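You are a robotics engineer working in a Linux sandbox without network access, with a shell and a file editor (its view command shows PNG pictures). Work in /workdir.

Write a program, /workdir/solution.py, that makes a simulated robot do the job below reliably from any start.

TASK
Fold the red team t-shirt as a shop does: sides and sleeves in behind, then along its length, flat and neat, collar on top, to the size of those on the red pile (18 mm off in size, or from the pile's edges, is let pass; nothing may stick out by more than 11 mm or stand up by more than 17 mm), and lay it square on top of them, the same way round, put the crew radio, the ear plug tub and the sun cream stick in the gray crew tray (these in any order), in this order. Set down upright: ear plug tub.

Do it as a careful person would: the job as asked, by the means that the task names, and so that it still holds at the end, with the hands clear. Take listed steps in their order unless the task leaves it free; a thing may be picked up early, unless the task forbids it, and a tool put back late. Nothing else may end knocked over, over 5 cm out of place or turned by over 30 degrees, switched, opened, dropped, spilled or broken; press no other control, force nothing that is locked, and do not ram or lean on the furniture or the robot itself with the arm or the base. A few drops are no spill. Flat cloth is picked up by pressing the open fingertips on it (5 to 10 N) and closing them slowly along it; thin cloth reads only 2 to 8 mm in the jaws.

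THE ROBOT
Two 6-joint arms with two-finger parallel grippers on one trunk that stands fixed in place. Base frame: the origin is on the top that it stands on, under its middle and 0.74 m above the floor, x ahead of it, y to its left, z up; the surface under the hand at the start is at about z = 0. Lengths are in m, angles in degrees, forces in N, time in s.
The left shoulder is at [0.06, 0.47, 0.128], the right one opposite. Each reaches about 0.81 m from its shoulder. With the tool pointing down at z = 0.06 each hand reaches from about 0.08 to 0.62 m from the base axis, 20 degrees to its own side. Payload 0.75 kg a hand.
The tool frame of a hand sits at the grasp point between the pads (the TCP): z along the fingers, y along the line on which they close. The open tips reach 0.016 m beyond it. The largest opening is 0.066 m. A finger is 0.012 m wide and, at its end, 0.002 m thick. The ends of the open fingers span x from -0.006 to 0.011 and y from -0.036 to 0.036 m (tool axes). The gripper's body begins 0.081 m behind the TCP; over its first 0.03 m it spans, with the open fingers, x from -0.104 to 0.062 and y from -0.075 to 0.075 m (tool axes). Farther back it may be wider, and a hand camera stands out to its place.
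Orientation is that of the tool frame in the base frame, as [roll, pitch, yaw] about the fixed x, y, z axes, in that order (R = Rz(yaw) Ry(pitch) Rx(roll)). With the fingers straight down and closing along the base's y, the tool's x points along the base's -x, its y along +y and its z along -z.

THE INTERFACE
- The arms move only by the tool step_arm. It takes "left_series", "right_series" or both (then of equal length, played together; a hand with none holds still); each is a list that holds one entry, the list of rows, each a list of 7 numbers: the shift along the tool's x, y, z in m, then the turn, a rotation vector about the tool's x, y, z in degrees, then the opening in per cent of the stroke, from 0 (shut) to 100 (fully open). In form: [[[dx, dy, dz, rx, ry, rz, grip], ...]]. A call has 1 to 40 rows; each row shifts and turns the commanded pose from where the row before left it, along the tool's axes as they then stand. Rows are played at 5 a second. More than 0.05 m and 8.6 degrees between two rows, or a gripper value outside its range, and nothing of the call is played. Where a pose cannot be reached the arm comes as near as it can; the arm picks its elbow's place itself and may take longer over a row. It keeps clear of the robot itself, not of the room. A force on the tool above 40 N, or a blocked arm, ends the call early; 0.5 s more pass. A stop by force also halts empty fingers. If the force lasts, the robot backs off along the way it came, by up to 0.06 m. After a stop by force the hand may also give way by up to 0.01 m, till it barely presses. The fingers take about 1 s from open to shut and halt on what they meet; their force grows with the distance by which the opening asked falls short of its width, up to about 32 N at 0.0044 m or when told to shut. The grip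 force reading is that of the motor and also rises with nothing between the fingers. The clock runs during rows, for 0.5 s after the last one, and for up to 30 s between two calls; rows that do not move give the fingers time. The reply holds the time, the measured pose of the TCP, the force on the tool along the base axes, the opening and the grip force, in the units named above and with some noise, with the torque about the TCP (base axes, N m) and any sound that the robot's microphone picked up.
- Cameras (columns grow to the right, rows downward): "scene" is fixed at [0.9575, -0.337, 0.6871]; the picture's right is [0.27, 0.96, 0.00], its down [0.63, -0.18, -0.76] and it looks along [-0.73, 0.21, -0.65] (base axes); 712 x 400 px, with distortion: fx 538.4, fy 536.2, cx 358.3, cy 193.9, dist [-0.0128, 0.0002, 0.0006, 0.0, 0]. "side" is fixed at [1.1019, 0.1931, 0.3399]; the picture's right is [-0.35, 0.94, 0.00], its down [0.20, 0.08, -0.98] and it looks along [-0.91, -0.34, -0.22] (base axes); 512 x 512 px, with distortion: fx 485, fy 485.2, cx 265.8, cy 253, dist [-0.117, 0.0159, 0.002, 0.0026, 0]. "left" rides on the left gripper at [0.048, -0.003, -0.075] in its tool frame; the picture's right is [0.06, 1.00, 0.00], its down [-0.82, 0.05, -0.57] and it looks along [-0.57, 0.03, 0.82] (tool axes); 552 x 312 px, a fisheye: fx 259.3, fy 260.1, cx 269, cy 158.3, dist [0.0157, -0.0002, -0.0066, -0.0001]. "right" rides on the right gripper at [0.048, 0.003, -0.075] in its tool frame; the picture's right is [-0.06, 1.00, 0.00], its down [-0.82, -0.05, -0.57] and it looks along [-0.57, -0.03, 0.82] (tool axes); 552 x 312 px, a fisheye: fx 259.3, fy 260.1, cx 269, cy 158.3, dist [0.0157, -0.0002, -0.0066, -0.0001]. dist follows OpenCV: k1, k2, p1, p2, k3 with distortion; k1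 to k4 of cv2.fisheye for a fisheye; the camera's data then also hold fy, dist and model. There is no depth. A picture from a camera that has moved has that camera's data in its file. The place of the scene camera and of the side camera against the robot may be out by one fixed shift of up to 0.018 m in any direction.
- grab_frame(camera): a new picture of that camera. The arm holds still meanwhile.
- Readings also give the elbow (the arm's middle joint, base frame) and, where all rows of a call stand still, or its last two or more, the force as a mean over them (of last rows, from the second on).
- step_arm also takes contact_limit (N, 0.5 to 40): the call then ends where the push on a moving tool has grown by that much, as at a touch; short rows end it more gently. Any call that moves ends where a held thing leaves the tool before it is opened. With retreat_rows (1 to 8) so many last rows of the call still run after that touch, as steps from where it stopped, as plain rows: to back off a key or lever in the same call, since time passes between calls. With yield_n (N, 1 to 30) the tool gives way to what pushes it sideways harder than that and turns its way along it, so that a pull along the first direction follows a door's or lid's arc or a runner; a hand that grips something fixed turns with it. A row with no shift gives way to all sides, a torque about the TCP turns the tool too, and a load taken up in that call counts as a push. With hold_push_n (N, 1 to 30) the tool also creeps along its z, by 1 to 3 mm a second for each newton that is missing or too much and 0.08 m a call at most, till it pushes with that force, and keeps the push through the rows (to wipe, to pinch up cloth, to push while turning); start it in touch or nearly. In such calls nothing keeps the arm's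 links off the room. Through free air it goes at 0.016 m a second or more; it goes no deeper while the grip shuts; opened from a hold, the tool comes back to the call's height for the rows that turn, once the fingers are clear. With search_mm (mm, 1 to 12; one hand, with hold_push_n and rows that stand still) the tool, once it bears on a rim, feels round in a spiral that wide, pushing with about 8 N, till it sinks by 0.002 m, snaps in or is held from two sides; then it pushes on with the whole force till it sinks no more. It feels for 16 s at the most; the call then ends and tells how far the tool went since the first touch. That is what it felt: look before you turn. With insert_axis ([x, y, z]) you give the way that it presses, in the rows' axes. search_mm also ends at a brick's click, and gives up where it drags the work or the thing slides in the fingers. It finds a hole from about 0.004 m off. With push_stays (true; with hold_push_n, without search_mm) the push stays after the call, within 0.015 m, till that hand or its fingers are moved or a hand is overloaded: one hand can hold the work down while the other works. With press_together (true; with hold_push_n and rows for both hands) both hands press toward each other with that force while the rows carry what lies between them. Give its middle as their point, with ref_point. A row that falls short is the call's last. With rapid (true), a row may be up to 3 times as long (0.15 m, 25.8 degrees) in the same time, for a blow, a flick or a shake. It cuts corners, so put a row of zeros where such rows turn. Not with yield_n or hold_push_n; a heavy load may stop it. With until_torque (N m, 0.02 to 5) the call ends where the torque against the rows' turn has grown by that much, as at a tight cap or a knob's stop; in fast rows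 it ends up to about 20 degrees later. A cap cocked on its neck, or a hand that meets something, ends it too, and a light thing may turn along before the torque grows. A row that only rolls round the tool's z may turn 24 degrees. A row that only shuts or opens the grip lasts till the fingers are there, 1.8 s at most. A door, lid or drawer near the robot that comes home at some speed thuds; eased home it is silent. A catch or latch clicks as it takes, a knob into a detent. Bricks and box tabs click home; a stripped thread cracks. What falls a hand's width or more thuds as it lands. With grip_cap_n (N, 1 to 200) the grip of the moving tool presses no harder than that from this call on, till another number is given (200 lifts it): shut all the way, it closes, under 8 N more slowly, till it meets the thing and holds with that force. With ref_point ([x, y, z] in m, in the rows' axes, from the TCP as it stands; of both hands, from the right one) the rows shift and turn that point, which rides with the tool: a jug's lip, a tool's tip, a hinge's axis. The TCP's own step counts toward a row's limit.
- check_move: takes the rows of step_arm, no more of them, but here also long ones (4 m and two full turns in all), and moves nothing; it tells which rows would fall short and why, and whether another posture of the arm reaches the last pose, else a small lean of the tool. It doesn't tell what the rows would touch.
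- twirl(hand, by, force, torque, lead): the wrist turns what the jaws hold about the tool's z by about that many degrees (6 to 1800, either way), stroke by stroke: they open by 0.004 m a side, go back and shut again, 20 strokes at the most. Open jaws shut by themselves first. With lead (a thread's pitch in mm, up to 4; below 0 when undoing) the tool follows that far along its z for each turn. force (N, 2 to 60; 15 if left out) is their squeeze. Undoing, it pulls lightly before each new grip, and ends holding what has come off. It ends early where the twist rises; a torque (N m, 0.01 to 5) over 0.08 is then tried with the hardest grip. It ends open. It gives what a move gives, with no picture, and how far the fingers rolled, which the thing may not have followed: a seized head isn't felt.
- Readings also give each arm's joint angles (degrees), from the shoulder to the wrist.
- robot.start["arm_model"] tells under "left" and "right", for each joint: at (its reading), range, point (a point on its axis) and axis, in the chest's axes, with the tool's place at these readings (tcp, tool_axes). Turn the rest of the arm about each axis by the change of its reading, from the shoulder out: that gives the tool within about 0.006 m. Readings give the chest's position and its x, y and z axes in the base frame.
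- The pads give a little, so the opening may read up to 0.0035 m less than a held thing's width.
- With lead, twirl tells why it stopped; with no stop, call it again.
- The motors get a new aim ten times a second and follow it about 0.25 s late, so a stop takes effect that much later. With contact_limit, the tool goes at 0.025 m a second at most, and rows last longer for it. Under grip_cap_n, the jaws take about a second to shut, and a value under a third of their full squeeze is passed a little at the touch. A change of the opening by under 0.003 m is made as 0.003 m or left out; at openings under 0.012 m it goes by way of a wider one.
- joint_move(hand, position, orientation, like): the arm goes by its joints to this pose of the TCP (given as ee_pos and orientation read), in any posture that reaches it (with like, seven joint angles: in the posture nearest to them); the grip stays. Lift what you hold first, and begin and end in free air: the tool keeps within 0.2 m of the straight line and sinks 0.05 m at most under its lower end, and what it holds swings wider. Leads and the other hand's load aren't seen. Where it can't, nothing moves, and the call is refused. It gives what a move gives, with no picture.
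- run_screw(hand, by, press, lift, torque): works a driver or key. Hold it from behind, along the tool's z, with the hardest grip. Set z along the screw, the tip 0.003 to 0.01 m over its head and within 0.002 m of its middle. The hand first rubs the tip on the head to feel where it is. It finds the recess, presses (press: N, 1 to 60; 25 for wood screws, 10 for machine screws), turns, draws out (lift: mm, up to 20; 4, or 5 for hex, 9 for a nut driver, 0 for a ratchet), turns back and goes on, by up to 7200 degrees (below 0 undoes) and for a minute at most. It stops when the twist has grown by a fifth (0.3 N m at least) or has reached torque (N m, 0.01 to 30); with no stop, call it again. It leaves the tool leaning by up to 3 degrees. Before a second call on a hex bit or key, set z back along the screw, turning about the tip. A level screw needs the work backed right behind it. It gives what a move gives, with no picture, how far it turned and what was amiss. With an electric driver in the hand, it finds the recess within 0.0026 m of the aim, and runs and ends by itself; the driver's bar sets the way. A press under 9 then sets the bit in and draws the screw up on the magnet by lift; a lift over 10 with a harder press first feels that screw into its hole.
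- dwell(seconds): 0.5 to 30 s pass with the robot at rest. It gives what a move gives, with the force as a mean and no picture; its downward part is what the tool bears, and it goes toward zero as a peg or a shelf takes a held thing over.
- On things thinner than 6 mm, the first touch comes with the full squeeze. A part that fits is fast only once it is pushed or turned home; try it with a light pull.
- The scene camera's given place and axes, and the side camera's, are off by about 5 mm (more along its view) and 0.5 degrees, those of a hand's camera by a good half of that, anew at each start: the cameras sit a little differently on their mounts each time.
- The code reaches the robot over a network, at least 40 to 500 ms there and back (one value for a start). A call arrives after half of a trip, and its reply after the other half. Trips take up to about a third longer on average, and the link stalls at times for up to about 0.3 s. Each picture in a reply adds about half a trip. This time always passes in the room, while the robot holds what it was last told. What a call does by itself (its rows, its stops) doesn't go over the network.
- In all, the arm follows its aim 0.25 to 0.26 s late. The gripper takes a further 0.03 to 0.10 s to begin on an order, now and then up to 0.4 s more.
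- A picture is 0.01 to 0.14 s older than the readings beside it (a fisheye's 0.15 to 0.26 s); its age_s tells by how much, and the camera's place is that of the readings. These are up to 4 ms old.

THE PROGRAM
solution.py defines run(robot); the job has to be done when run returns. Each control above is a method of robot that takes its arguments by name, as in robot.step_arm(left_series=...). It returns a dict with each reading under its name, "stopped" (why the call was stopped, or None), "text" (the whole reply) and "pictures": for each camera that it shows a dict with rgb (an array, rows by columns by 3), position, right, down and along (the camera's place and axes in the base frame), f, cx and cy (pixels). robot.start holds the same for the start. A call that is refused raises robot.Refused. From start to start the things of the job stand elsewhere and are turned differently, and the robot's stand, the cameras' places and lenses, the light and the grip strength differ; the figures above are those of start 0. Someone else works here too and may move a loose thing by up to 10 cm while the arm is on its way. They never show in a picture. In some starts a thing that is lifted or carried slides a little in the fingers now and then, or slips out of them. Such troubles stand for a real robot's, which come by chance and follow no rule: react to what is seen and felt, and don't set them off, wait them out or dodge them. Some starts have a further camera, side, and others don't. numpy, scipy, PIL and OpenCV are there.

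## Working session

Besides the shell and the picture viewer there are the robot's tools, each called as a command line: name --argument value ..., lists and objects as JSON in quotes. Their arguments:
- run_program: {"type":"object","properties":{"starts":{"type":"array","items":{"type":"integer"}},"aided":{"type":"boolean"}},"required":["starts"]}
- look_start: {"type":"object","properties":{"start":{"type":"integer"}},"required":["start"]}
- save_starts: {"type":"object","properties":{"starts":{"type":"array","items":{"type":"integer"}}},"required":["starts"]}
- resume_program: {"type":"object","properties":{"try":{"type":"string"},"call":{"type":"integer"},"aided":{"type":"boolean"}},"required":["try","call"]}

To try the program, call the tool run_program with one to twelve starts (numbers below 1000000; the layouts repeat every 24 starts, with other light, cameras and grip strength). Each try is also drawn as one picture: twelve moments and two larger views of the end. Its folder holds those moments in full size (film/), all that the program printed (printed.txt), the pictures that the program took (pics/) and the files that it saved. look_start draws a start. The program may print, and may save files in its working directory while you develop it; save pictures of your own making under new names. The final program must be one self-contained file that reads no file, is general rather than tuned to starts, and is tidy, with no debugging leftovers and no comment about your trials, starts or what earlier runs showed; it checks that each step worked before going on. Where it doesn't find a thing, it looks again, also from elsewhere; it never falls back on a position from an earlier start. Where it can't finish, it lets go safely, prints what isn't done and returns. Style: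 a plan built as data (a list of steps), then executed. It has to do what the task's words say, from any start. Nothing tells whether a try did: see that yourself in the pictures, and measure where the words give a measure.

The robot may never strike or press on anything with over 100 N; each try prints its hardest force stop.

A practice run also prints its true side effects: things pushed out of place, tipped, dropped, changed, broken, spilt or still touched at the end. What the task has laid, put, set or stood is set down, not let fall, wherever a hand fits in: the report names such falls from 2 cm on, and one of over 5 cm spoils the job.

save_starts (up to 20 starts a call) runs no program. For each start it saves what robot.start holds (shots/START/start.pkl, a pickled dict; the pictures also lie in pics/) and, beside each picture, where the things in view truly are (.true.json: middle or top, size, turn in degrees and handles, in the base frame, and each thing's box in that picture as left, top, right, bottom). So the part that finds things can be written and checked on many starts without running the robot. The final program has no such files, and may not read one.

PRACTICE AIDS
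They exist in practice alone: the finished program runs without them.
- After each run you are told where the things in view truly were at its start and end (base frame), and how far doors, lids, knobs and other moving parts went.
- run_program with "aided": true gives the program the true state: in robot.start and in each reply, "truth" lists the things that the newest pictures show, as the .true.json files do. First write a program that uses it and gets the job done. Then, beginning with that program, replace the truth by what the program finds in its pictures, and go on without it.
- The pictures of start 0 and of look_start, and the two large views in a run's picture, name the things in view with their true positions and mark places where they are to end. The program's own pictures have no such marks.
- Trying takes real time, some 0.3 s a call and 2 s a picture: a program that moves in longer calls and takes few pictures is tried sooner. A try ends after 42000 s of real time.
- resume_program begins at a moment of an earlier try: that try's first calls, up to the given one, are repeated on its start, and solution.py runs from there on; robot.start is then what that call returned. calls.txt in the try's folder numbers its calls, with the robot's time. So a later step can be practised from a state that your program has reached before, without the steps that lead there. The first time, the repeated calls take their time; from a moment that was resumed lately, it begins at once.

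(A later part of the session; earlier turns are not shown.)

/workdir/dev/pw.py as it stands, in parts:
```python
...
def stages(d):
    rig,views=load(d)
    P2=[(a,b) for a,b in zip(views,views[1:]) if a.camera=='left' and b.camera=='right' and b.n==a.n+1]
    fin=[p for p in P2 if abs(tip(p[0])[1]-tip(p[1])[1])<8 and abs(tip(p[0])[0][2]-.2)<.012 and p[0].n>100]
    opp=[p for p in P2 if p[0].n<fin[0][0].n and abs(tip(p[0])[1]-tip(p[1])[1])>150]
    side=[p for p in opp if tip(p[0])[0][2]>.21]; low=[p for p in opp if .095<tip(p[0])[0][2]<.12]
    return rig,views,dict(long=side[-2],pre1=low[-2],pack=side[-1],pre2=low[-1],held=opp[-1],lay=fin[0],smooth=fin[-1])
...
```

run_program --starts '[636,637,638,639,640,641,642,643,644,645,646,647]'

```text
start 636: the program ran to its end; ended at 547 s after 259 calls; force stops 0; side effects: none; picture: runs/150_start636/film.png
truly, at the start (base frame, m): red team t-shirt middle [0.321, 0.05, 0.002], its own corners (two of the hem, then the upper outer ends) [[0.581, -0.132, 0.002], [0.581, 0.232, 0.003], [0.194, 0.324, 0.003], [0.194, -0.224, 0.003]], the middle of its top edge [0.097, 0.05, 0.002], 100% lying open; crew radio middle [0.506, -0.24, 0.015], turned 97.0 degrees; gray crew tray top [0.335, -0.35, 0.004], turned 90.0 degrees; ear plug tub middle [0.471, -0.339, 0.023], turned 81.0 degrees; sun cream stick middle [0.522, -0.433, 0.035], turned 108.0 degrees; folded team t-shirt middle [0.402, 0.454, 0.031], turned 88.0 degrees; folded team t-shirt middle [0.404, 0.453, 0.01], turned 85.0 degrees; gray crew tray middle [0.335, -0.35, 0.015], turned 90.0 degrees
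truly, at the end (base frame, m): red team t-shirt middle [0.421, 0.465, 0.051], its own corners (two of the hem, then the upper outer ends) [[0.292, 0.432, 0.052], [0.29, 0.512, 0.047], [0.38, 0.405, 0.056], [0.386, 0.526, 0.051]], the middle of its top edge [0.308, 0.466, 0.048], 27% lying open; crew radio middle [0.32, -0.321, 0.019], turned 90.0 degrees; gray crew tray top [0.335, -0.35, 0.004], turned 90.0 degrees; ear plug tub middle [0.377, -0.394, 0.027], turned 122.0 degrees; sun cream stick middle [0.287, -0.399, 0.039], turned 119.0 degrees; folded team t-shirt middle [0.408, 0.457, 0.031], turned 90.0 degrees; gray crew tray middle [0.335, -0.35, 0.015], turned 90.0 degrees; folded team t-shirt middle [0.407, 0.459, 0.01], turned 89.0 degrees

start 637: the program ran to its end; ended at 516 s after 246 calls; force stops 0; side effects: none; picture: runs/150_start637/film.png
truly, at the start (base frame, m): red team t-shirt middle [0.371, 0.05, 0.002], its own corners (two of the hem, then the upper outer ends) [[0.631, -0.132, 0.002], [0.631, 0.232, 0.003], [0.244, 0.324, 0.003], [0.244, -0.224, 0.003]], the middle of its top edge [0.147, 0.05, 0.002], 100% lying open; crew radio middle [0.547, -0.202, 0.015], turned 97.0 degrees; gray crew tray top [0.385, -0.35, 0.004], turned 90.0 degrees; ear plug tub middle [0.565, -0.281, 0.023], turned 67.0 degrees; sun cream stick middle [0.557, -0.417, 0.035], turned 105.0 degrees; gray crew tray middle [0.385, -0.35, 0.015], turned 90.0 degrees
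truly, at the end (base frame, m): red team t-shirt middle [0.498, 0.438, 0.052], its own corners (two of the hem, then the upper outer ends) [[0.372, 0.406, 0.048], [0.375, 0.474, 0.054], [0.447, 0.387, 0.055], [0.457, 0.499, 0.051]], the middle of its top edge [0.389, 0.458, 0.049], 27% lying open; crew radio middle [0.367, -0.318, 0.019], turned 90.0 degrees; gray crew tray top [0.385, -0.35, 0.004], turned 90.0 degrees; ear plug tub middle [0.424, -0.394, 0.027], turned 7.0 degrees; sun cream stick middle [0.338, -0.397, 0.039], turned 115.0 degrees; gray crew tray middle [0.385, -0.35, 0.015], turned 90.0 degrees; folded team t-shirt middle [0.486, 0.43, 0.031], turned 88.0 degrees; folded team t-shirt middle [0.491, 0.431, 0.01], turned 87.0 degrees

start 638: the program ran to its end; ended at 463 s after 248 calls; force stops 0; side effects: none; picture: runs/150_start638/film.png
truly, at the start (base frame, m): red team t-shirt middle [0.321, 0.0, 0.002], its own corners (two of the hem, then the upper outer ends) [[0.581, -0.182, 0.002], [0.581, 0.182, 0.003], [0.194, 0.274, 0.003], [0.194, -0.274, 0.003]], the middle of its top edge [0.097, 0.0, 0.002], 100% lying open; crew radio middle [0.389, -0.239, 0.015], turned 91.0 degrees; gray crew tray top [0.335, -0.4, 0.004], turned 90.0 degrees; ear plug tub middle [0.55, -0.398, 0.023], turned 118.0 degrees; sun cream stick middle [0.525, -0.329, 0.035], turned 122.0 degrees; folded team t-shirt middle [0.361, 0.419, 0.031], turned 107.0 degrees; folded team t-shirt middle [0.363, 0.41, 0.01], turned 105.0 degrees; gray crew tray middle [0.335, -0.4, 0.015], turned 90.0 degrees
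truly, at the end (base frame, m): red team t-shirt middle [0.364, 0.427, 0.052], its own corners (two of the hem, then the upper outer ends) [[0.257, 0.347, 0.051], [0.236, 0.421, 0.052], [0.342, 0.355, 0.057], [0.31, 0.473, 0.051]], the middle of its top edge [0.259, 0.383, 0.048], 28% lying open; crew radio middle [0.319, -0.372, 0.019], turned 91.0 degrees; gray crew tray top [0.335, -0.4, 0.004], turned 90.0 degrees; ear plug tub middle [0.377, -0.445, 0.027], turned 158.0 degrees; sun cream stick middle [0.29, -0.454, 0.039], turned 164.0 degrees; folded team t-shirt middle [0.358, 0.424, 0.031], turned 110.0 degrees; folded team t-shirt middle [0.356, 0.42, 0.01], turned 109.0 degrees; gray crew tray middle [0.335, -0.4, 0.015], turned 90.0 degrees

start 639: the program ran to its end; ended at 521 s after 251 calls; force stops 0; side effects: none; picture: runs/150_start639/film.png
truly, at the start (base frame, m): red team t-shirt middle [0.371, 0.05, 0.002], its own corners (two of the hem, then the upper outer ends) [[0.631, -0.132, 0.002], [0.631, 0.232, 0.003], [0.244, 0.324, 0.003], [0.244, -0.224, 0.003]], the middle of its top edge [0.147, 0.05, 0.002], 100% lying open; crew radio middle [0.566, -0.198, 0.015], turned 71.0 degrees; gray crew tray top [0.385, -0.35, 0.004], turned 90.0 degrees; ear plug tub middle [0.586, -0.372, 0.023], turned 115.0 degrees; sun cream stick middle [0.516, -0.395, 0.035], turned 90.0 degrees; gray crew tray middle [0.385, -0.35, 0.015], turned 90.0 degrees
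truly, at the end (base frame, m): red team t-shirt middle [0.427, 0.473, 0.052], its own corners (two of the hem, then the upper outer ends) [[0.3, 0.408, 0.052], [0.309, 0.495, 0.05], [0.375, 0.421, 0.052], [0.399, 0.51, 0.051]], the middle of its top edge [0.319, 0.479, 0.05], 29% lying open; crew radio middle [0.367, -0.32, 0.019], turned 91.0 degrees; gray crew tray top [0.385, -0.35, 0.004], turned 90.0 degrees; ear plug tub middle [0.425, -0.395, 0.027], turned 105.0 degrees; sun cream stick middle [0.338, -0.398, 0.039], turned 101.0 degrees; folded team t-shirt middle [0.408, 0.468, 0.031], turned 94.0 degrees; gray crew tray middle [0.385, -0.35, 0.015], turned 90.0 degrees; folded team t-shirt middle [0.403, 0.464, 0.01], turned 94.0 degrees

start 640: the program ran to its end; ended at 461 s after 247 calls; force stops 0; side effects: none; picture: runs/150_start640/film.png
truly, at the start (base frame, m): red team t-shirt middle [0.321, 0.05, 0.002], its own corners (two of the hem, then the upper outer ends) [[0.581, -0.132, 0.002], [0.581, 0.232, 0.003], [0.194, 0.324, 0.003], [0.194, -0.224, 0.003]], the middle of its top edge [0.097, 0.05, 0.002], 100% lying open; crew radio middle [0.372, -0.196, 0.015], turned 69.0 degrees; gray crew tray top [0.335, -0.35, 0.004], turned 90.0 degrees; ear plug tub middle [0.492, -0.316, 0.023], turned 80.0 degrees; sun cream stick middle [0.476, -0.453, 0.035], turned 111.0 degrees; folded team t-shirt middle [0.38, 0.485, 0.031], turned 73.0 degrees; folded team t-shirt middle [0.381, 0.481, 0.01], turned 70.0 degrees; gray crew tray middle [0.335, -0.35, 0.015], turned 90.0 degrees
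truly, at the end (base frame, m): red team t-shirt middle [0.396, 0.484, 0.051], its own corners (two of the hem, then the upper outer ends) [[0.265, 0.474, 0.049], [0.281, 0.526, 0.053], [0.338, 0.44, 0.055], [0.372, 0.549, 0.051]], the middle of its top edge [0.286, 0.518, 0.052], 27% lying open; crew radio middle [0.317, -0.322, 0.019], turned 90.0 degrees; gray crew tray top [0.335, -0.35, 0.004], turned 90.0 degrees; ear plug tub middle [0.376, -0.398, 0.027], turned 70.0 degrees; sun cream stick middle [0.289, -0.403, 0.039], turned 121.0 degrees; folded team t-shirt middle [0.387, 0.483, 0.031], turned 79.0 degrees; gray crew tray middle [0.335, -0.35, 0.015], turned 90.0 degrees; folded team t-shirt middle [0.384, 0.49, 0.01], turned 78.0 degrees

start 641: the program ran to its end; ended at 510 s after 280 calls; force stops 0; side effects: none; picture: runs/150_start641/film.png
truly, at the start (base frame, m): red team t-shirt middle [0.321, 0.05, 0.002], its own corners (two of the hem, then the upper outer ends) [[0.581, -0.132, 0.002], [0.581, 0.232, 0.003], [0.194, 0.324, 0.003], [0.194, -0.224, 0.003]], the middle of its top edge [0.097, 0.05, 0.002], 100% lying open; crew radio middle [0.422, -0.208, 0.015], turned 80.0 degrees; gray crew tray top [0.335, -0.35, 0.004], turned 90.0 degrees; ear plug tub middle [0.53, -0.242, 0.023], turned 66.0 degrees; sun cream stick middle [0.476, -0.404, 0.035], turned 100.0 degrees; folded team t-shirt middle [0.35, 0.502, 0.031], turned 109.0 degrees; folded team t-shirt middle [0.352, 0.493, 0.01], turned 106.0 degrees; gray crew tray middle [0.335, -0.35, 0.015], turned 90.0 degrees
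truly, at the end (base frame, m): red team t-shirt middle [0.351, 0.501, 0.053], its own corners (two of the hem, then the upper outer ends) [[0.247, 0.418, 0.045], [0.231, 0.477, 0.052], [0.335, 0.431, 0.056], [0.279, 0.545, 0.051]], the middle of its top edge [0.245, 0.458, 0.049], 26% lying open; crew radio middle [0.319, -0.321, 0.019], turned 90.0 degrees; gray crew tray top [0.335, -0.35, 0.004], turned 90.0 degrees; ear plug tub middle [0.378, -0.394, 0.027], turned 106.0 degrees; sun cream stick middle [0.29, -0.399, 0.039], turned 111.0 degrees; folded team t-shirt middle [0.344, 0.509, 0.031], turned 109.0 degrees; gray crew tray middle [0.335, -0.35, 0.015], turned 90.0 degrees; folded team t-shirt middle [0.344, 0.504, 0.01], turned 108.0 degrees

start 642: the program ran to its end; ended at 557 s after 272 calls; force stops 0; side effects: none; picture: runs/150_start642/film.png
truly, at the start (base frame, m): red team t-shirt middle [0.321, 0.0, 0.002], its own corners (two of the hem, then the upper outer ends) [[0.581, -0.182, 0.002], [0.581, 0.182, 0.003], [0.194, 0.274, 0.003], [0.194, -0.274, 0.003]], the middle of its top edge [0.097, 0.0, 0.002], 100% lying open; crew radio middle [0.463, -0.238, 0.015], turned 105.0 degrees; gray crew tray top [0.335, -0.4, 0.004], turned 90.0 degrees; ear plug tub middle [0.528, -0.411, 0.023], turned 65.0 degrees; sun cream stick middle [0.464, -0.324, 0.035], turned 81.0 degrees; folded team t-shirt middle [0.405, 0.422, 0.031], turned 77.0 degrees; folded team t-shirt middle [0.407, 0.423, 0.01], turned 74.0 degrees; gray crew tray middle [0.335, -0.4, 0.015], turned 90.0 degrees
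truly, at the end (base frame, m): red team t-shirt middle [0.418, 0.424, 0.051], its own corners (two of the hem, then the upper outer ends) [[0.283, 0.398, 0.051], [0.296, 0.473, 0.054], [0.367, 0.368, 0.055], [0.392, 0.486, 0.051]], the middle of its top edge [0.311, 0.449, 0.048], 28% lying open; crew radio middle [0.319, -0.372, 0.019], turned 90.0 degrees; gray crew tray top [0.335, -0.4, 0.004], turned 90.0 degrees; ear plug tub middle [0.378, -0.447, 0.027], turned 104.0 degrees; sun cream stick middle [0.291, -0.453, 0.039], turned 51.0 degrees; folded team t-shirt middle [0.409, 0.423, 0.031], turned 81.0 degrees; gray crew tray middle [0.335, -0.4, 0.015], turned 90.0 degrees; folded team t-shirt middle [0.406, 0.433, 0.01], turned 80.0 degrees
ear plug tub: it has been moved; trying again

start 643: the program ran to its end; ended at 475 s after 256 calls; force stops 0; side effects: none; picture: runs/150_start643/film.png
truly, at the start (base frame, m): red team t-shirt middle [0.371, 0.05, 0.002], its own corners (two of the hem, then the upper outer ends) [[0.631, -0.132, 0.002], [0.631, 0.232, 0.003], [0.244, 0.324, 0.003], [0.244, -0.224, 0.003]], the middle of its top edge [0.147, 0.05, 0.002], 100% lying open; crew radio middle [0.562, -0.198, 0.015], turned 100.0 degrees; gray crew tray top [0.385, -0.35, 0.004], turned 90.0 degrees; ear plug tub middle [0.589, -0.319, 0.023], turned 123.0 degrees; sun cream stick middle [0.559, -0.413, 0.035], turned 108.0 degrees; folded team t-shirt middle [0.381, 0.474, 0.031], turned 97.0 degrees; folded team t-shirt middle [0.38, 0.466, 0.01], turned 94.0 degrees; gray crew tray middle [0.385, -0.35, 0.015], turned 90.0 degrees
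truly, at the end (base frame, m): red team t-shirt middle [0.388, 0.479, 0.052], its own corners (two of the hem, then the upper outer ends) [[0.273, 0.403, 0.05], [0.259, 0.484, 0.052], [0.36, 0.408, 0.055], [0.335, 0.529, 0.051]], the middle of its top edge [0.28, 0.449, 0.048], 28% lying open; crew radio middle [0.367, -0.319, 0.019], turned 91.0 degrees; gray crew tray top [0.385, -0.35, 0.004], turned 90.0 degrees; ear plug tub middle [0.425, -0.394, 0.027], turned 113.0 degrees; sun cream stick middle [0.338, -0.397, 0.039], turned 118.0 degrees; folded team t-shirt middle [0.378, 0.481, 0.031], turned 102.0 degrees; folded team t-shirt middle [0.376, 0.476, 0.01], turned 101.0 degrees; gray crew tray middle [0.385, -0.35, 0.015], turned 90.0 degrees

start 644: the program ran to its end; ended at 532 s after 283 calls; force stops 0; side effects: none; picture: runs/150_start644/film.png
truly, at the start (base frame, m): red team t-shirt middle [0.321, 0.1, 0.002], its own corners (two of the hem, then the upper outer ends) [[0.581, -0.082, 0.002], [0.581, 0.282, 0.003], [0.194, 0.374, 0.003], [0.194, -0.174, 0.003]], the middle of its top edge [0.097, 0.1, 0.002], 100% lying open; crew radio middle [0.508, -0.21, 0.015], turned 91.0 degrees; gray crew tray top [0.335, -0.3, 0.004], turned 90.0 degrees; ear plug tub middle [0.491, -0.293, 0.023], turned 87.0 degrees; sun cream stick middle [0.391, -0.425, 0.035], turned 86.0 degrees; folded team t-shirt middle [0.329, 0.533, 0.031], turned 114.0 degrees; folded team t-shirt middle [0.332, 0.529, 0.01], turned 111.0 degrees; gray crew tray middle [0.335, -0.3, 0.015], turned 90.0 degrees
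truly, at the end (base frame, m): red team t-shirt middle [0.336, 0.536, 0.051], its own corners (two of the hem, then the upper outer ends) [[0.248, 0.439, 0.051], [0.21, 0.512, 0.052], [0.333, 0.459, 0.055], [0.277, 0.565, 0.051]], the middle of its top edge [0.233, 0.483, 0.049], 28% lying open; crew radio middle [0.318, -0.272, 0.019], turned 91.0 degrees; gray crew tray top [0.335, -0.3, 0.004], turned 90.0 degrees; ear plug tub middle [0.375, -0.344, 0.027], turned 97.0 degrees; sun cream stick middle [0.289, -0.348, 0.039], turned 98.0 degrees; folded team t-shirt middle [0.325, 0.538, 0.031], turned 116.0 degrees; gray crew tray middle [0.335, -0.3, 0.015], turned 90.0 degrees; folded team t-shirt middle [0.326, 0.537, 0.01], turned 114.0 degrees

start 645: the program ran to its end; ended at 434 s after 248 calls; force stops 0; side effects: none; picture: runs/150_start645/film.png
truly, at the start (base frame, m): red team t-shirt middle [0.321, 0.05, 0.002], its own corners (two of the hem, then the upper outer ends) [[0.581, -0.132, 0.002], [0.581, 0.232, 0.003], [0.194, 0.324, 0.003], [0.194, -0.224, 0.003]], the middle of its top edge [0.097, 0.05, 0.002], 100% lying open; crew radio middle [0.514, -0.242, 0.015], turned 125.0 degrees; gray crew tray top [0.335, -0.35, 0.004], turned 90.0 degrees; ear plug tub middle [0.507, -0.368, 0.023], turned 59.0 degrees; sun cream stick middle [0.541, -0.437, 0.035], turned 115.0 degrees; folded team t-shirt middle [0.412, 0.478, 0.031], turned 103.0 degrees; folded team t-shirt middle [0.413, 0.468, 0.01], turned 100.0 degrees; gray crew tray middle [0.335, -0.35, 0.015], turned 90.0 degrees
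truly, at the end (base frame, m): red team t-shirt middle [0.419, 0.492, 0.051], its own corners (two of the hem, then the upper outer ends) [[0.318, 0.39, 0.058], [0.288, 0.492, 0.053], [0.381, 0.435, 0.051], [0.383, 0.517, 0.051]], the middle of its top edge [0.307, 0.486, 0.05], 30% lying open; crew radio middle [0.32, -0.321, 0.019], turned 90.0 degrees; gray crew tray top [0.335, -0.35, 0.004], turned 90.0 degrees; ear plug tub middle [0.377, -0.396, 0.027], turned 99.0 degrees; sun cream stick middle [0.288, -0.401, 0.039], turned 145.0 degrees; gray crew tray middle [0.335, -0.35, 0.015], turned 90.0 degrees; folded team t-shirt middle [0.407, 0.484, 0.031], turned 105.0 degrees; folded team t-shirt middle [0.404, 0.475, 0.01], turned 104.0 degrees

start 646: the program ran to its end; ended at 557 s after 265 calls; force stops 0; side effects: none; picture: runs/150_start646/film.png
truly, at the start (base frame, m): red team t-shirt middle [0.371, 0.05, 0.002], its own corners (two of the hem, then the upper outer ends) [[0.631, -0.132, 0.002], [0.631, 0.232, 0.003], [0.244, 0.324, 0.003], [0.244, -0.224, 0.003]], the middle of its top edge [0.147, 0.05, 0.002], 100% lying open; crew radio middle [0.521, -0.218, 0.015], turned 91.0 degrees; gray crew tray top [0.385, -0.35, 0.004], turned 90.0 degrees; ear plug tub middle [0.531, -0.315, 0.023], turned 84.0 degrees; sun cream stick middle [0.542, -0.429, 0.035], turned 81.0 degrees; folded team t-shirt middle [0.382, 0.471, 0.031], turned 103.0 degrees; folded team t-shirt middle [0.383, 0.462, 0.01], turned 100.0 degrees; gray crew tray middle [0.385, -0.35, 0.015], turned 90.0 degrees
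truly, at the end (base frame, m): red team t-shirt middle [0.387, 0.476, 0.051], its own corners (two of the hem, then the upper outer ends) [[0.271, 0.394, 0.043], [0.261, 0.479, 0.05], [0.353, 0.418, 0.055], [0.337, 0.514, 0.051]], the middle of its top edge [0.284, 0.449, 0.048], 28% lying open; crew radio middle [0.366, -0.32, 0.019], turned 91.0 degrees; gray crew tray top [0.385, -0.35, 0.004], turned 90.0 degrees; ear plug tub middle [0.425, -0.396, 0.027], turned 105.0 degrees; sun cream stick middle [0.339, -0.401, 0.039], turned 91.0 degrees; folded team t-shirt middle [0.389, 0.47, 0.031], turned 101.0 degrees; folded team t-shirt middle [0.377, 0.463, 0.01], turned 102.0 degrees; gray crew tray middle [0.385, -0.35, 0.015], turned 90.0 degrees

start 647: the program ran to its end; ended at 525 s after 292 calls; force stops 0; side effects: none; picture: runs/150_start647/film.png
truly, at the start (base frame, m): red team t-shirt middle [0.371, 0.1, 0.002], its own corners (two of the hem, then the upper outer ends) [[0.631, -0.082, 0.002], [0.631, 0.282, 0.003], [0.244, 0.374, 0.003], [0.244, -0.174, 0.003]], the middle of its top edge [0.147, 0.1, 0.002], 100% lying open; crew radio middle [0.563, -0.211, 0.015], turned 76.0 degrees; gray crew tray top [0.385, -0.3, 0.004], turned 90.0 degrees; ear plug tub middle [0.532, -0.333, 0.023], turned 113.0 degrees; sun cream stick middle [0.547, -0.407, 0.035], turned 64.0 degrees; gray crew tray middle [0.385, -0.3, 0.015], turned 90.0 degrees
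truly, at the end (base frame, m): red team t-shirt middle [0.43, 0.527, 0.052], its own corners (two of the hem, then the upper outer ends) [[0.317, 0.467, 0.052], [0.295, 0.524, 0.051], [0.41, 0.452, 0.055], [0.376, 0.582, 0.051]], the middle of its top edge [0.321, 0.498, 0.048], 26% lying open; crew radio middle [0.369, -0.268, 0.019], turned 90.0 degrees; gray crew tray top [0.385, -0.3, 0.004], turned 90.0 degrees; ear plug tub middle [0.426, -0.344, 0.027], turned 101.0 degrees; sun cream stick middle [0.34, -0.349, 0.039], turned 33.0 degrees; gray crew tray middle [0.385, -0.3, 0.015], turned 90.0 degrees; folded team t-shirt middle [0.42, 0.521, 0.031], turned 105.0 degrees; folded team t-shirt middle [0.418, 0.516, 0.01], turned 103.0 degrees
ear plug tub: it has slid in the fingers; trying again
crew radio: it has been moved; trying again
```

```bash
cd /workdir && export OMP_NUM_THREADS=1; python3 dev/fu.py 150 && python3 dev/px.py 150 && python3 dev/so.py 150
```

```text
150/636 lay w220 | L[113,108,103] R[106,102,95] w219 fit u[-133,124] v[-100,113] seen 0.93
150/637 lay w226 | L[120,117,105] R[106,102,95] w226 fit u[-133,116] v[-100,110] seen 0.86
150/638 lay w218 | L[110,106,100] R[109,105,97] w219 fit u[-135,112] v[-104,110] seen 0.91
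150/639 lay w229 | L[121,119,108] R[107,104,100] w228 fit u[-136,120] v[-103,113] seen 0.88
150/640 lay w221 | L[115,109,101] R[106,102,98] w221 fit u[-133,116] v[-100,105] seen 0.92
150/641 lay w225 | L[106,106,98] R[120,114,101] w226 fit u[-134,120] v[-120,105] seen 0.91
150/642 lay w215 | L[105,105,100] R[109,105,98] w214 fit u[-135,115] v[-109,104] seen 0.95
150/643 lay w218 | L[105,105,99] R[114,111,102] w219 fit u[-134,112] v[-113,104] seen 0.95
150/644 lay w225 | L[105,105,102] R[120,115,107] w225 fit u[-135,112] v[-114,105] seen 0.92
150/645 lay w233 | L[124,122,112] R[109,108,108] w233 fit u[-136,117] v[-108,118] seen 0.83
150/646 lay w222 | L[111,109,103] R[114,112,100] w225 fit u[-131,124] v[-108,108] seen 0.93
150/647 lay w210 | L[106,106,99] R[106,102,96] w212 fit u[-134,118] v[-100,104] seen 0.90
/workdir/runs/150_start646 IndexError('list index out of range')
150/636 long [0.2 0.3] pack [151. 147.] [0.3 0.1] [-66. -65.] m [21. 23.] fin [1.  1.1 0.6] [-82. -82. -82.]
150/637 long [0.3 0.6] pack [153. 151.] [-0.7 -0.8] [-67. -65.] m [16. 17.] fin [-2.5 -2.6 -2.7] [-80. -80. -80.]
150/638 long [1.5 1.6] pack [149. 150.] [0.8 0.8] [-67. -66.] m [13. 19.] fin [0.2 0.8 1.2] [-81. -80. -80.]
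150/639 long [0.7 1.1] pack [142. 150.] [1.2 1.1] [-66. -65.] m [16. 27.] fin [-7.5 -6.2 -5.6] [-73. -72. -72.]
150/640 long [-0.2 -0.1] pack [150. 148.] [0.6 0.3] [-66. -65.] m [18. 22.] fin [-3.5 -3.7 -3.8] [-85. -85. -84.]
150/641 long [nan nan] pack [135. 150.] [-0.9 -0. ] [-98. -67.] m [23. 18.] fin [-4.8 -4.5 -4.6] [-79. -78. -79.]
150/642 long [-0.6 -0.1] pack [156. 145.] [-1.7 -1.9] [-64. -64.] m [20. 21.] fin [1.1 0.8 1.2] [-79. -77. -78.]
150/643 long [0.6 0.9] pack [152. 148.] [0.6 0.4] [-65. -65.] m [17. 19.] fin [0.4 0.6 0.1] [-78. -79. -78.]
150/644 long [1.  1.1] pack [152. 150.] [ 0.1 -0. ] [-66. -64.] m [17. 17.] fin [2.3 2.3 1.9] [-82. -82. -82.]
150/645 long [-1.  -0.8] pack [149. 143.] [-2.  -1.9] [-67. -66.] m [21. 19.] fin [-4.7 -5.1 -4.5] [-80. -80. -79.]
150/647 long [0.8 1.1] pack [152. 147.] [-1.1 -1. ] [-67. -65.] m [15. 14.] fin [-2.2 -2.4 -2. ] [-78. -78. -78.]
150/636 size 252x215 fill 0.91 beyond median edge: near,far,left,right [6, 2, 5, 7]
150/637 size 257x218 fill 0.89 beyond median edge: near,far,left,right [5, 6, 9, 7]
150/638 size 250x218 fill 0.88 beyond median edge: near,far,left,right [10, 3, 8, 9]
150/639 size 251x234 fill 0.90 beyond median edge: near,far,left,right [7, 8, 9, 5]
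150/640 size 251x218 fill 0.89 beyond median edge: near,far,left,right [9, 3, 10, 8]
150/641 size 248x216 fill 0.87 beyond median edge: near,far,left,right [9, 9, 7, 12]
150/642 size 247x215 fill 0.93 beyond median edge: near,far,left,right [3, 2, 7, 6]
150/643 size 249x214 fill 0.91 beyond median edge: near,far,left,right [8, 4, 3, 8]
150/644 size 251x216 fill 0.89 beyond median edge: near,far,left,right [9, 3, 4, 10]
150/645 size 249x237 fill 0.90 beyond median edge: near,far,left,right [5, 5, 8, 11]
150/646 size 248x226 fill 0.89 beyond median edge: near,far,left,right [5, 1, 7, 15]
150/647 size 249x205 fill 0.93 beyond median edge: near,far,left,right [5, 1, 3, 7]
```

View /workdir/view/a.png

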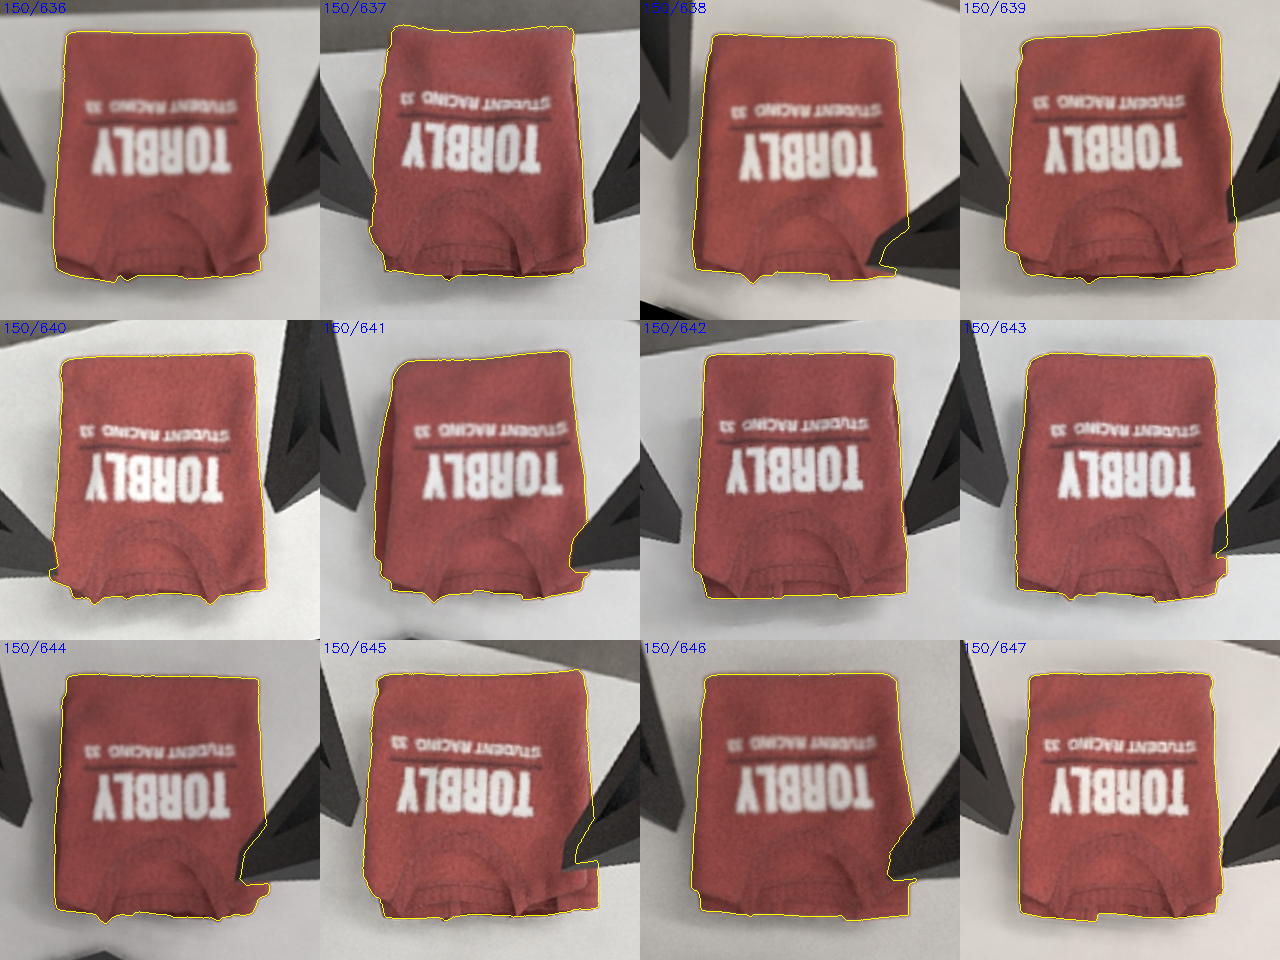

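```bash
cd /workdir && export OMP_NUM_THREADS=1; cat dev/st.py; cat dev/st3.py; python3 dev/pw.py 150/639 150/645 150/646 150/641
```

```text
# st.py RUNS: ortho pictures of the shirt after the first and second side fold; edge profiles
import sys; sys.path.insert(0,'/workdir/dev')
from rp import *
from tl import top
from multiprocessing import Pool
US=np.arange(.04,.49,.04)
def prof(v,f,side,z=.008):
    ws=np.arange(.05,.135,.0005); m=v.sample(v.mask(RED),[[f.at(u,side*w,z) for w in ws] for u in US])
    return 1e3*np.array([ws[r>.5].max() if (r>.5).any() else np.nan for r in m])
def one(d):
    rig,views=load(d)
    P2=[(a,b) for a,b in zip(views,views[1:]) if a.camera=='left' and b.camera=='right']
    lays=[p for p in P2 if abs(tip(p[0])[1]-tip(p[1])[1])<8 and abs(tip(p[0])[0][2]-.2)<.012 and p[0].n>100]; lay=lays[0]
    side=[p for p in P2 if p[0].n<lay[0].n and abs(tip(p[0])[1]-tip(p[1])[1])>120 and tip(p[0])[0][2]>.19]
    mid=lambda a,b: Frame(*((tip(a)[0]+tip(b)[0])/2)[:2],(tip(a)[1]+tip(b)[1])/2)
    l=fit_shirt(list(side[-2]),Shirt(mid(*side[-2]).shifted(-.252),SHIRT_LENGTH,{1:FOLDED_EDGE,-1:FOLDED_EDGE})).values
    f=fit_shirt(list(side[-3]),Shirt(mid(*side[-3]).shifted(-.252,-.043),SHIRT_LENGTH,{-1:FOLDED_EDGE})).values
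    ims=[]
    for s,pair in ((f,side[-3]),(l,side[-2])):
        c=s.frame.shifted(.25); a,b=[top(cam(v),c.x,c.y,c.yaw,0.008,S=.28,n=560,box=False) for v in pair]; ims.append(np.hstack([a[:,150:280],b[:,280:410]]))
    cv2.putText(ims[1],d[-3:],(2,14),0,0.5,(255,0,0),1)
    return d[-3:],prof(side[-3][1],f.frame,-1),prof(side[-2][0],l.frame,1),prof(side[-2][1],l.frame,-1),ims,f.edges[-1]*1e3,(l.edges[1]+l.edges[-1])*1e3
def safe(d):
    try: return one(d)
    except Exception as e: print(d,repr(e))
if __name__=='__main__':
    R=Pool(4).map(safe,[d for a in sys.argv[1:] for d in sorted(glob.glob(f'/workdir/runs/{a}*'))])
    R=[r for r in R if r]; np.set_printoptions(precision=0,linewidth=200)
    for k,n in ((1,'first'),(2,'left'),(3,'right'),(5,'fit1'),(6,'fit2')): print(n,np.nanmedian([r[k] for r in R],0),np.nanstd([r[k] for r in R],0))
    cv2.imwrite('/workdir/view/a.png',np.vstack([np.hstack([r[4][k] for r in R[-6:]]) for k in (0,1)]))
import sys; sys.path.insert(0,'/workdir/dev')
from rp import *
from multiprocessing import Pool
def prof(v,f,side,us,w0,z):
    ws=w0+np.arange(-.04,.04,.0005); m=v.sample(v.mask(RED),[[f.at(u,side*w,z) for w in ws] for u in us])
    return 1e3*np.array([ws[r>.5].max() if (r>.5).any() else np.nan for r in m])
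def one(d):
  try:
    rig,views=load(d)
    P2=[(a,b) for a,b in zip(views,views[1:]) if {a.camera,b.camera}=={'left','right'} and b.n<=a.n+1]
    LR=[p for p in P2 if p[0].camera=='left']
    lay=[p for p in LR if abs(tip(p[0])[1]-tip(p[1])[1])<8 and abs(tip(p[0])[0][2]-.2)<.012 and p[0].n>100][0]
    side=[p for p in zip(views,views[1:]) if p[0].camera=='left' and p[1].camera=='right' and p[0].n<lay[0].n and abs(tip(p[0])[1]-tip(p[1])[1])>150 and tip(p[0])[0][2]>.21]
    hov=[v for v in views if side[-3][1].n<v.n<side[-2][0].n and v.camera in HANDS][-2:]; hov.sort(key=lambda v: tip(v)[0][0])
    mid=lambda a,b: Frame(*((tip(a)[0]+tip(b)[0])/2)[:2],(tip(a)[1]+tip(b)[1])/2)
    g=Shirt(mid(*side[-2]).shifted(-.252),SHIRT_LENGTH,{1:FOLDED_EDGE,-1:FOLDED_EDGE})
    l=g.with_values(fit_outline(list(side[-2]),RED,lambda x:g.with_values(x).outline(),g.values(),[.02,.02,4,.02,.004]+[.008]*6).values)
    f=fit_shirt(list(side[-3]),Shirt(mid(*side[-3]).shifted(-.252,-.043),SHIRT_LENGTH,{-1:FOLDED_EDGE})).values
    L=prof(side[-3][0],f.frame,1,[.25,.35,.46],.182,.003); pv=[f.frame.to_own(tip(v)[0])*1e3 for v in hov]; c=l.centred()
    ef=[f.frame.to_own(c.frame.at(u,s*e))[1]*1e3 for s in (1,-1) for u,e in zip(c.stations(),c.edges[s])]
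    o=dict(n=int(d[-3:]),w0=2e3*c.edges[1][0],w1=2e3*c.edges[1][1],w2=2e3*c.edges[1][2],shL=l.edges[1][0]*1e3,shR=l.edges[-1][0]*1e3,unroll=(l.edges[-1][0]-f.edges[-1][0])*1e3,open=l.edges[1][0]*1e3-pv[0][1],
      p0=pv[0][1],p2=pv[1][1],u0=pv[0][0],u2=pv[1][0],f0=f.edges[-1][0]*1e3,f1=f.edges[-1][1]*1e3,f2=f.edges[-1][2]*1e3,L1=L[0],L3=L[2],fy=f.frame.y*1e3,fyaw=f.frame.yaw,fx=f.frame.x*1e3,y0=rig.open[1]*1e3,x0=rig.open[0]*1e3,moved=f.frame.to_own(l.frame.at(0,0))[1]*1e3,lyaw=c.frame.yaw-f.frame.yaw,ll=l.length*1e3)
    o.update({f'e{k}':x for k,x in zip(('L0','L1','L2','R0','R1','R2'),ef)}); o['q0']=o['p0']+o['f0']; o['q2']=o['p2']+o['f2']
    for h in HANDS:
        for i in (1,2,3,4,5,8): o[f'e{h[0]}{i}']=rig.arms[h].errors[i]*(1e3 if i>5 else 1)
    return o
  except Exception as e: print(d,repr(e))
if __name__=='__main__':
    R=[r for r in Pool(4).map(one,[d for a in sys.argv[1:] for d in sorted(glob.glob(f'/workdir/runs/{a}*'))]) if r]; pickle.dump(R,open('dev/st3.pkl','wb'))
    grp=np.digitize([r['n'] for r in R],[588,612])
    def col(k):
        x=np.array([r[k] for r in R],float); return x-np.array([x[grp==g].mean() for g in grp])+x.mean()
    K=['w0','w1','w2','unroll','open']; print(len(R),' '*19,*[f'{k:>7}' for k in K])
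    for k in R[0]: print(f'{k:8}{col(k).mean():7.1f}{col(k).std():7.1f}',*[f'{np.corrcoef(col(k),col(y))[0,1]:7.2f}' for y in K])Traceback (most recent call last):
  File "/workdir/dev/pw.py", line 17, in <module>
    r,s=a.split('/'); rig,views,S=stages(f'/workdir/runs/{r}_start{s}')
                                  ~~~~~~^^^^^^^^^^^^^^^^^^^^^^^^^^^^^^^
  File "/workdir/dev/pw.py", line 11, in stages
    return rig,views,dict(long=side[-2],pre1=low[-2],pack=side[-1],pre2=low[-1],held=opp[-1],lay=fin[0],smooth=fin[-1])
                                             ~~~^^^^
IndexError: list index out of range
```

View /workdir/view/a.png

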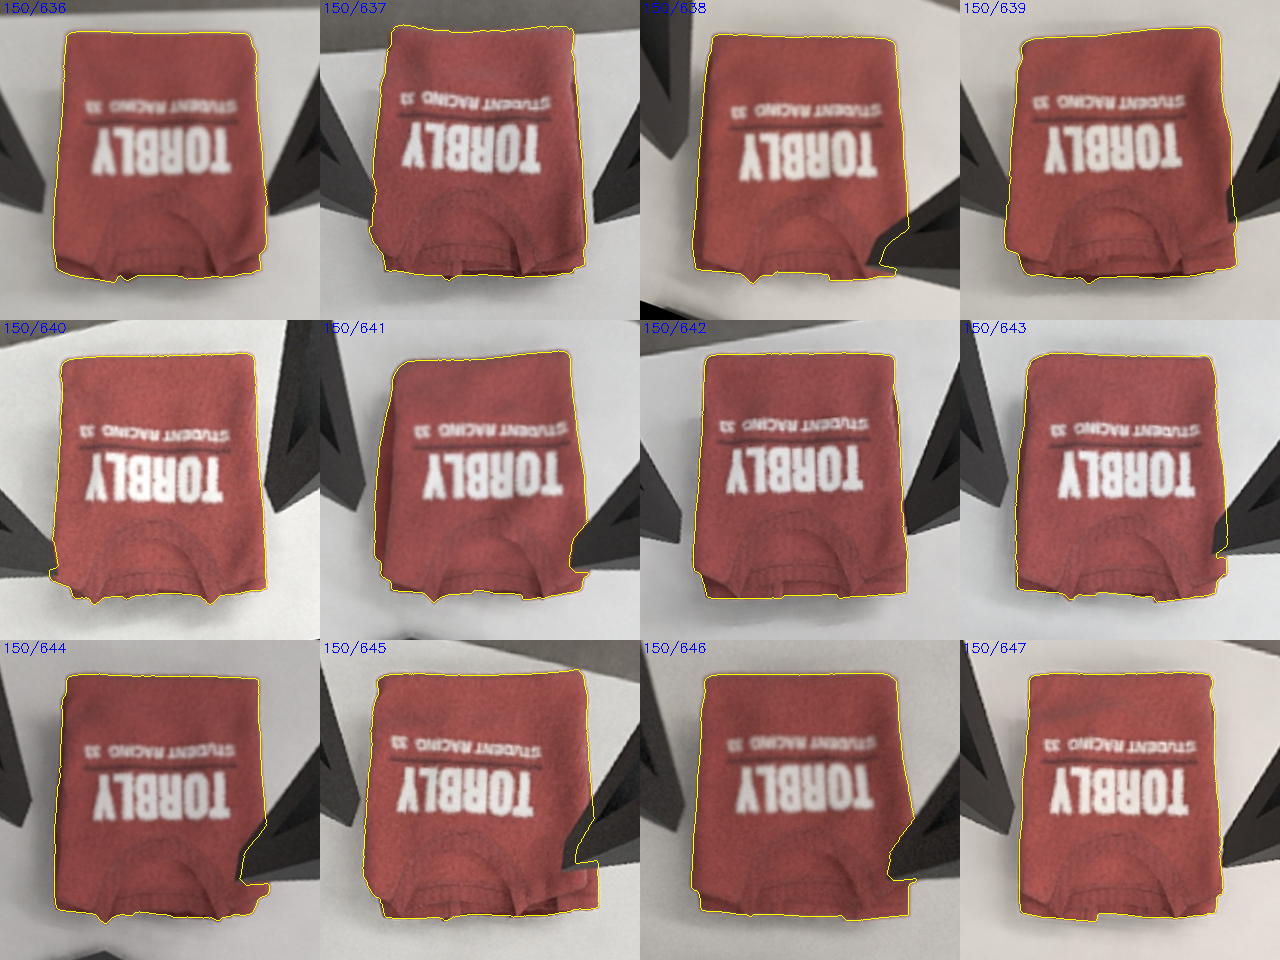

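```bash
cd /workdir && export OMP_NUM_THREADS=1 && sed -i "s/ and b.camera=='right' and b.n==a.n+1\]/ and b.camera=='right' and b.n<=a.n+2]/" dev/pw.py && python3 dev/rp.py 150_start646 | head -40; python3 dev/st.py 150_start639 150_start645 150_start646 150_start641 150_start647 150_start642; cp view/a.png view/b.png; python3 dev/pw.py 150/639 150/645 150/641
```

```text
(np.float64(0.12825016889395402), np.float64(0.05135737039557116), np.float64(0.11097408662745267))
56 left [259, 450, 280] -0.1
59 left [299, 475, 280] 0.9
67 left [321, 295, 220] -89.9
68 right [320, -191, 220] 90.1
71 left [130, -41, 103] 0.2
72 right [542, -44, 104] 1.1
84 left [327, 229, 219] -89.5
85 right [327, -172, 220] 90.4
88 right [124, 81, 103] 1.0
89 left [536, 80, 104] -0.1
100 left [323, 206, 219] -89.3
101 right [326, -106, 221] 90.6
103 left [328, 115, 104] -88.3
105 right [328, -36, 102] 92.0
118 left [208, 201, 220] -89.1
119 right [212, -126, 219] 90.8
122 left [300, 476, 280] 1.1
128 left [335, 397, 279] -15.4
134 left [346, 346, 273] -23.8
140 left [374, 349, 269] -21.2
146 left [371, 263, 263] -34.0
152 left [363, 181, 254] -43.7
158 left [362, 161, 251] -45.9
161 left [315, 113, 108] -90.2
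162 right [313, -37, 108] 89.8
167 left [583, 112, 61] -89.1
168 right [584, -33, 63] 87.4
174 left [337, 146, 201] 0.8
175 right [341, -77, 200] 0.9
186 left [338, 146, 201] 0.9
187 right [341, -79, 200] 0.9
197 left [359, 241, 261] -37.4
205 left [359, 273, 265] -33.7
210 left [362, 308, 270] -28.5
216 left [343, 399, 278] -14.5
222 left [307, 479, 281] 1.8
227 left [297, 486, 282] 3.4
233 left [293, 477, 280] 1.2
239 left [292, 477, 281] 1.2
first [93. 92. 92. 90. 89. 93. 93. 93. 93. 93. 94. 95.] [3. 2. 1. 2. 2. 3. 4. 4. 3. 2. 1. 1.]
left [99. 98. 97. 94. 93. 92. 93. 93. 93. 95. 95. 99.] [6. 7. 7. 6. 5. 4. 4. 4. 4. 4. 4. 4.]
right [98. 98. 97. 93. 93. 95. 96. 96. 96. 97. 98. 99.] [6. 6. 6. 5. 4. 4. 5. 5. 5. 4. 3. 4.]
fit1 [94. 92. 97.] [2. 4. 1.]
fit2 [199. 190. 200.] [13.  9.  7.]
```

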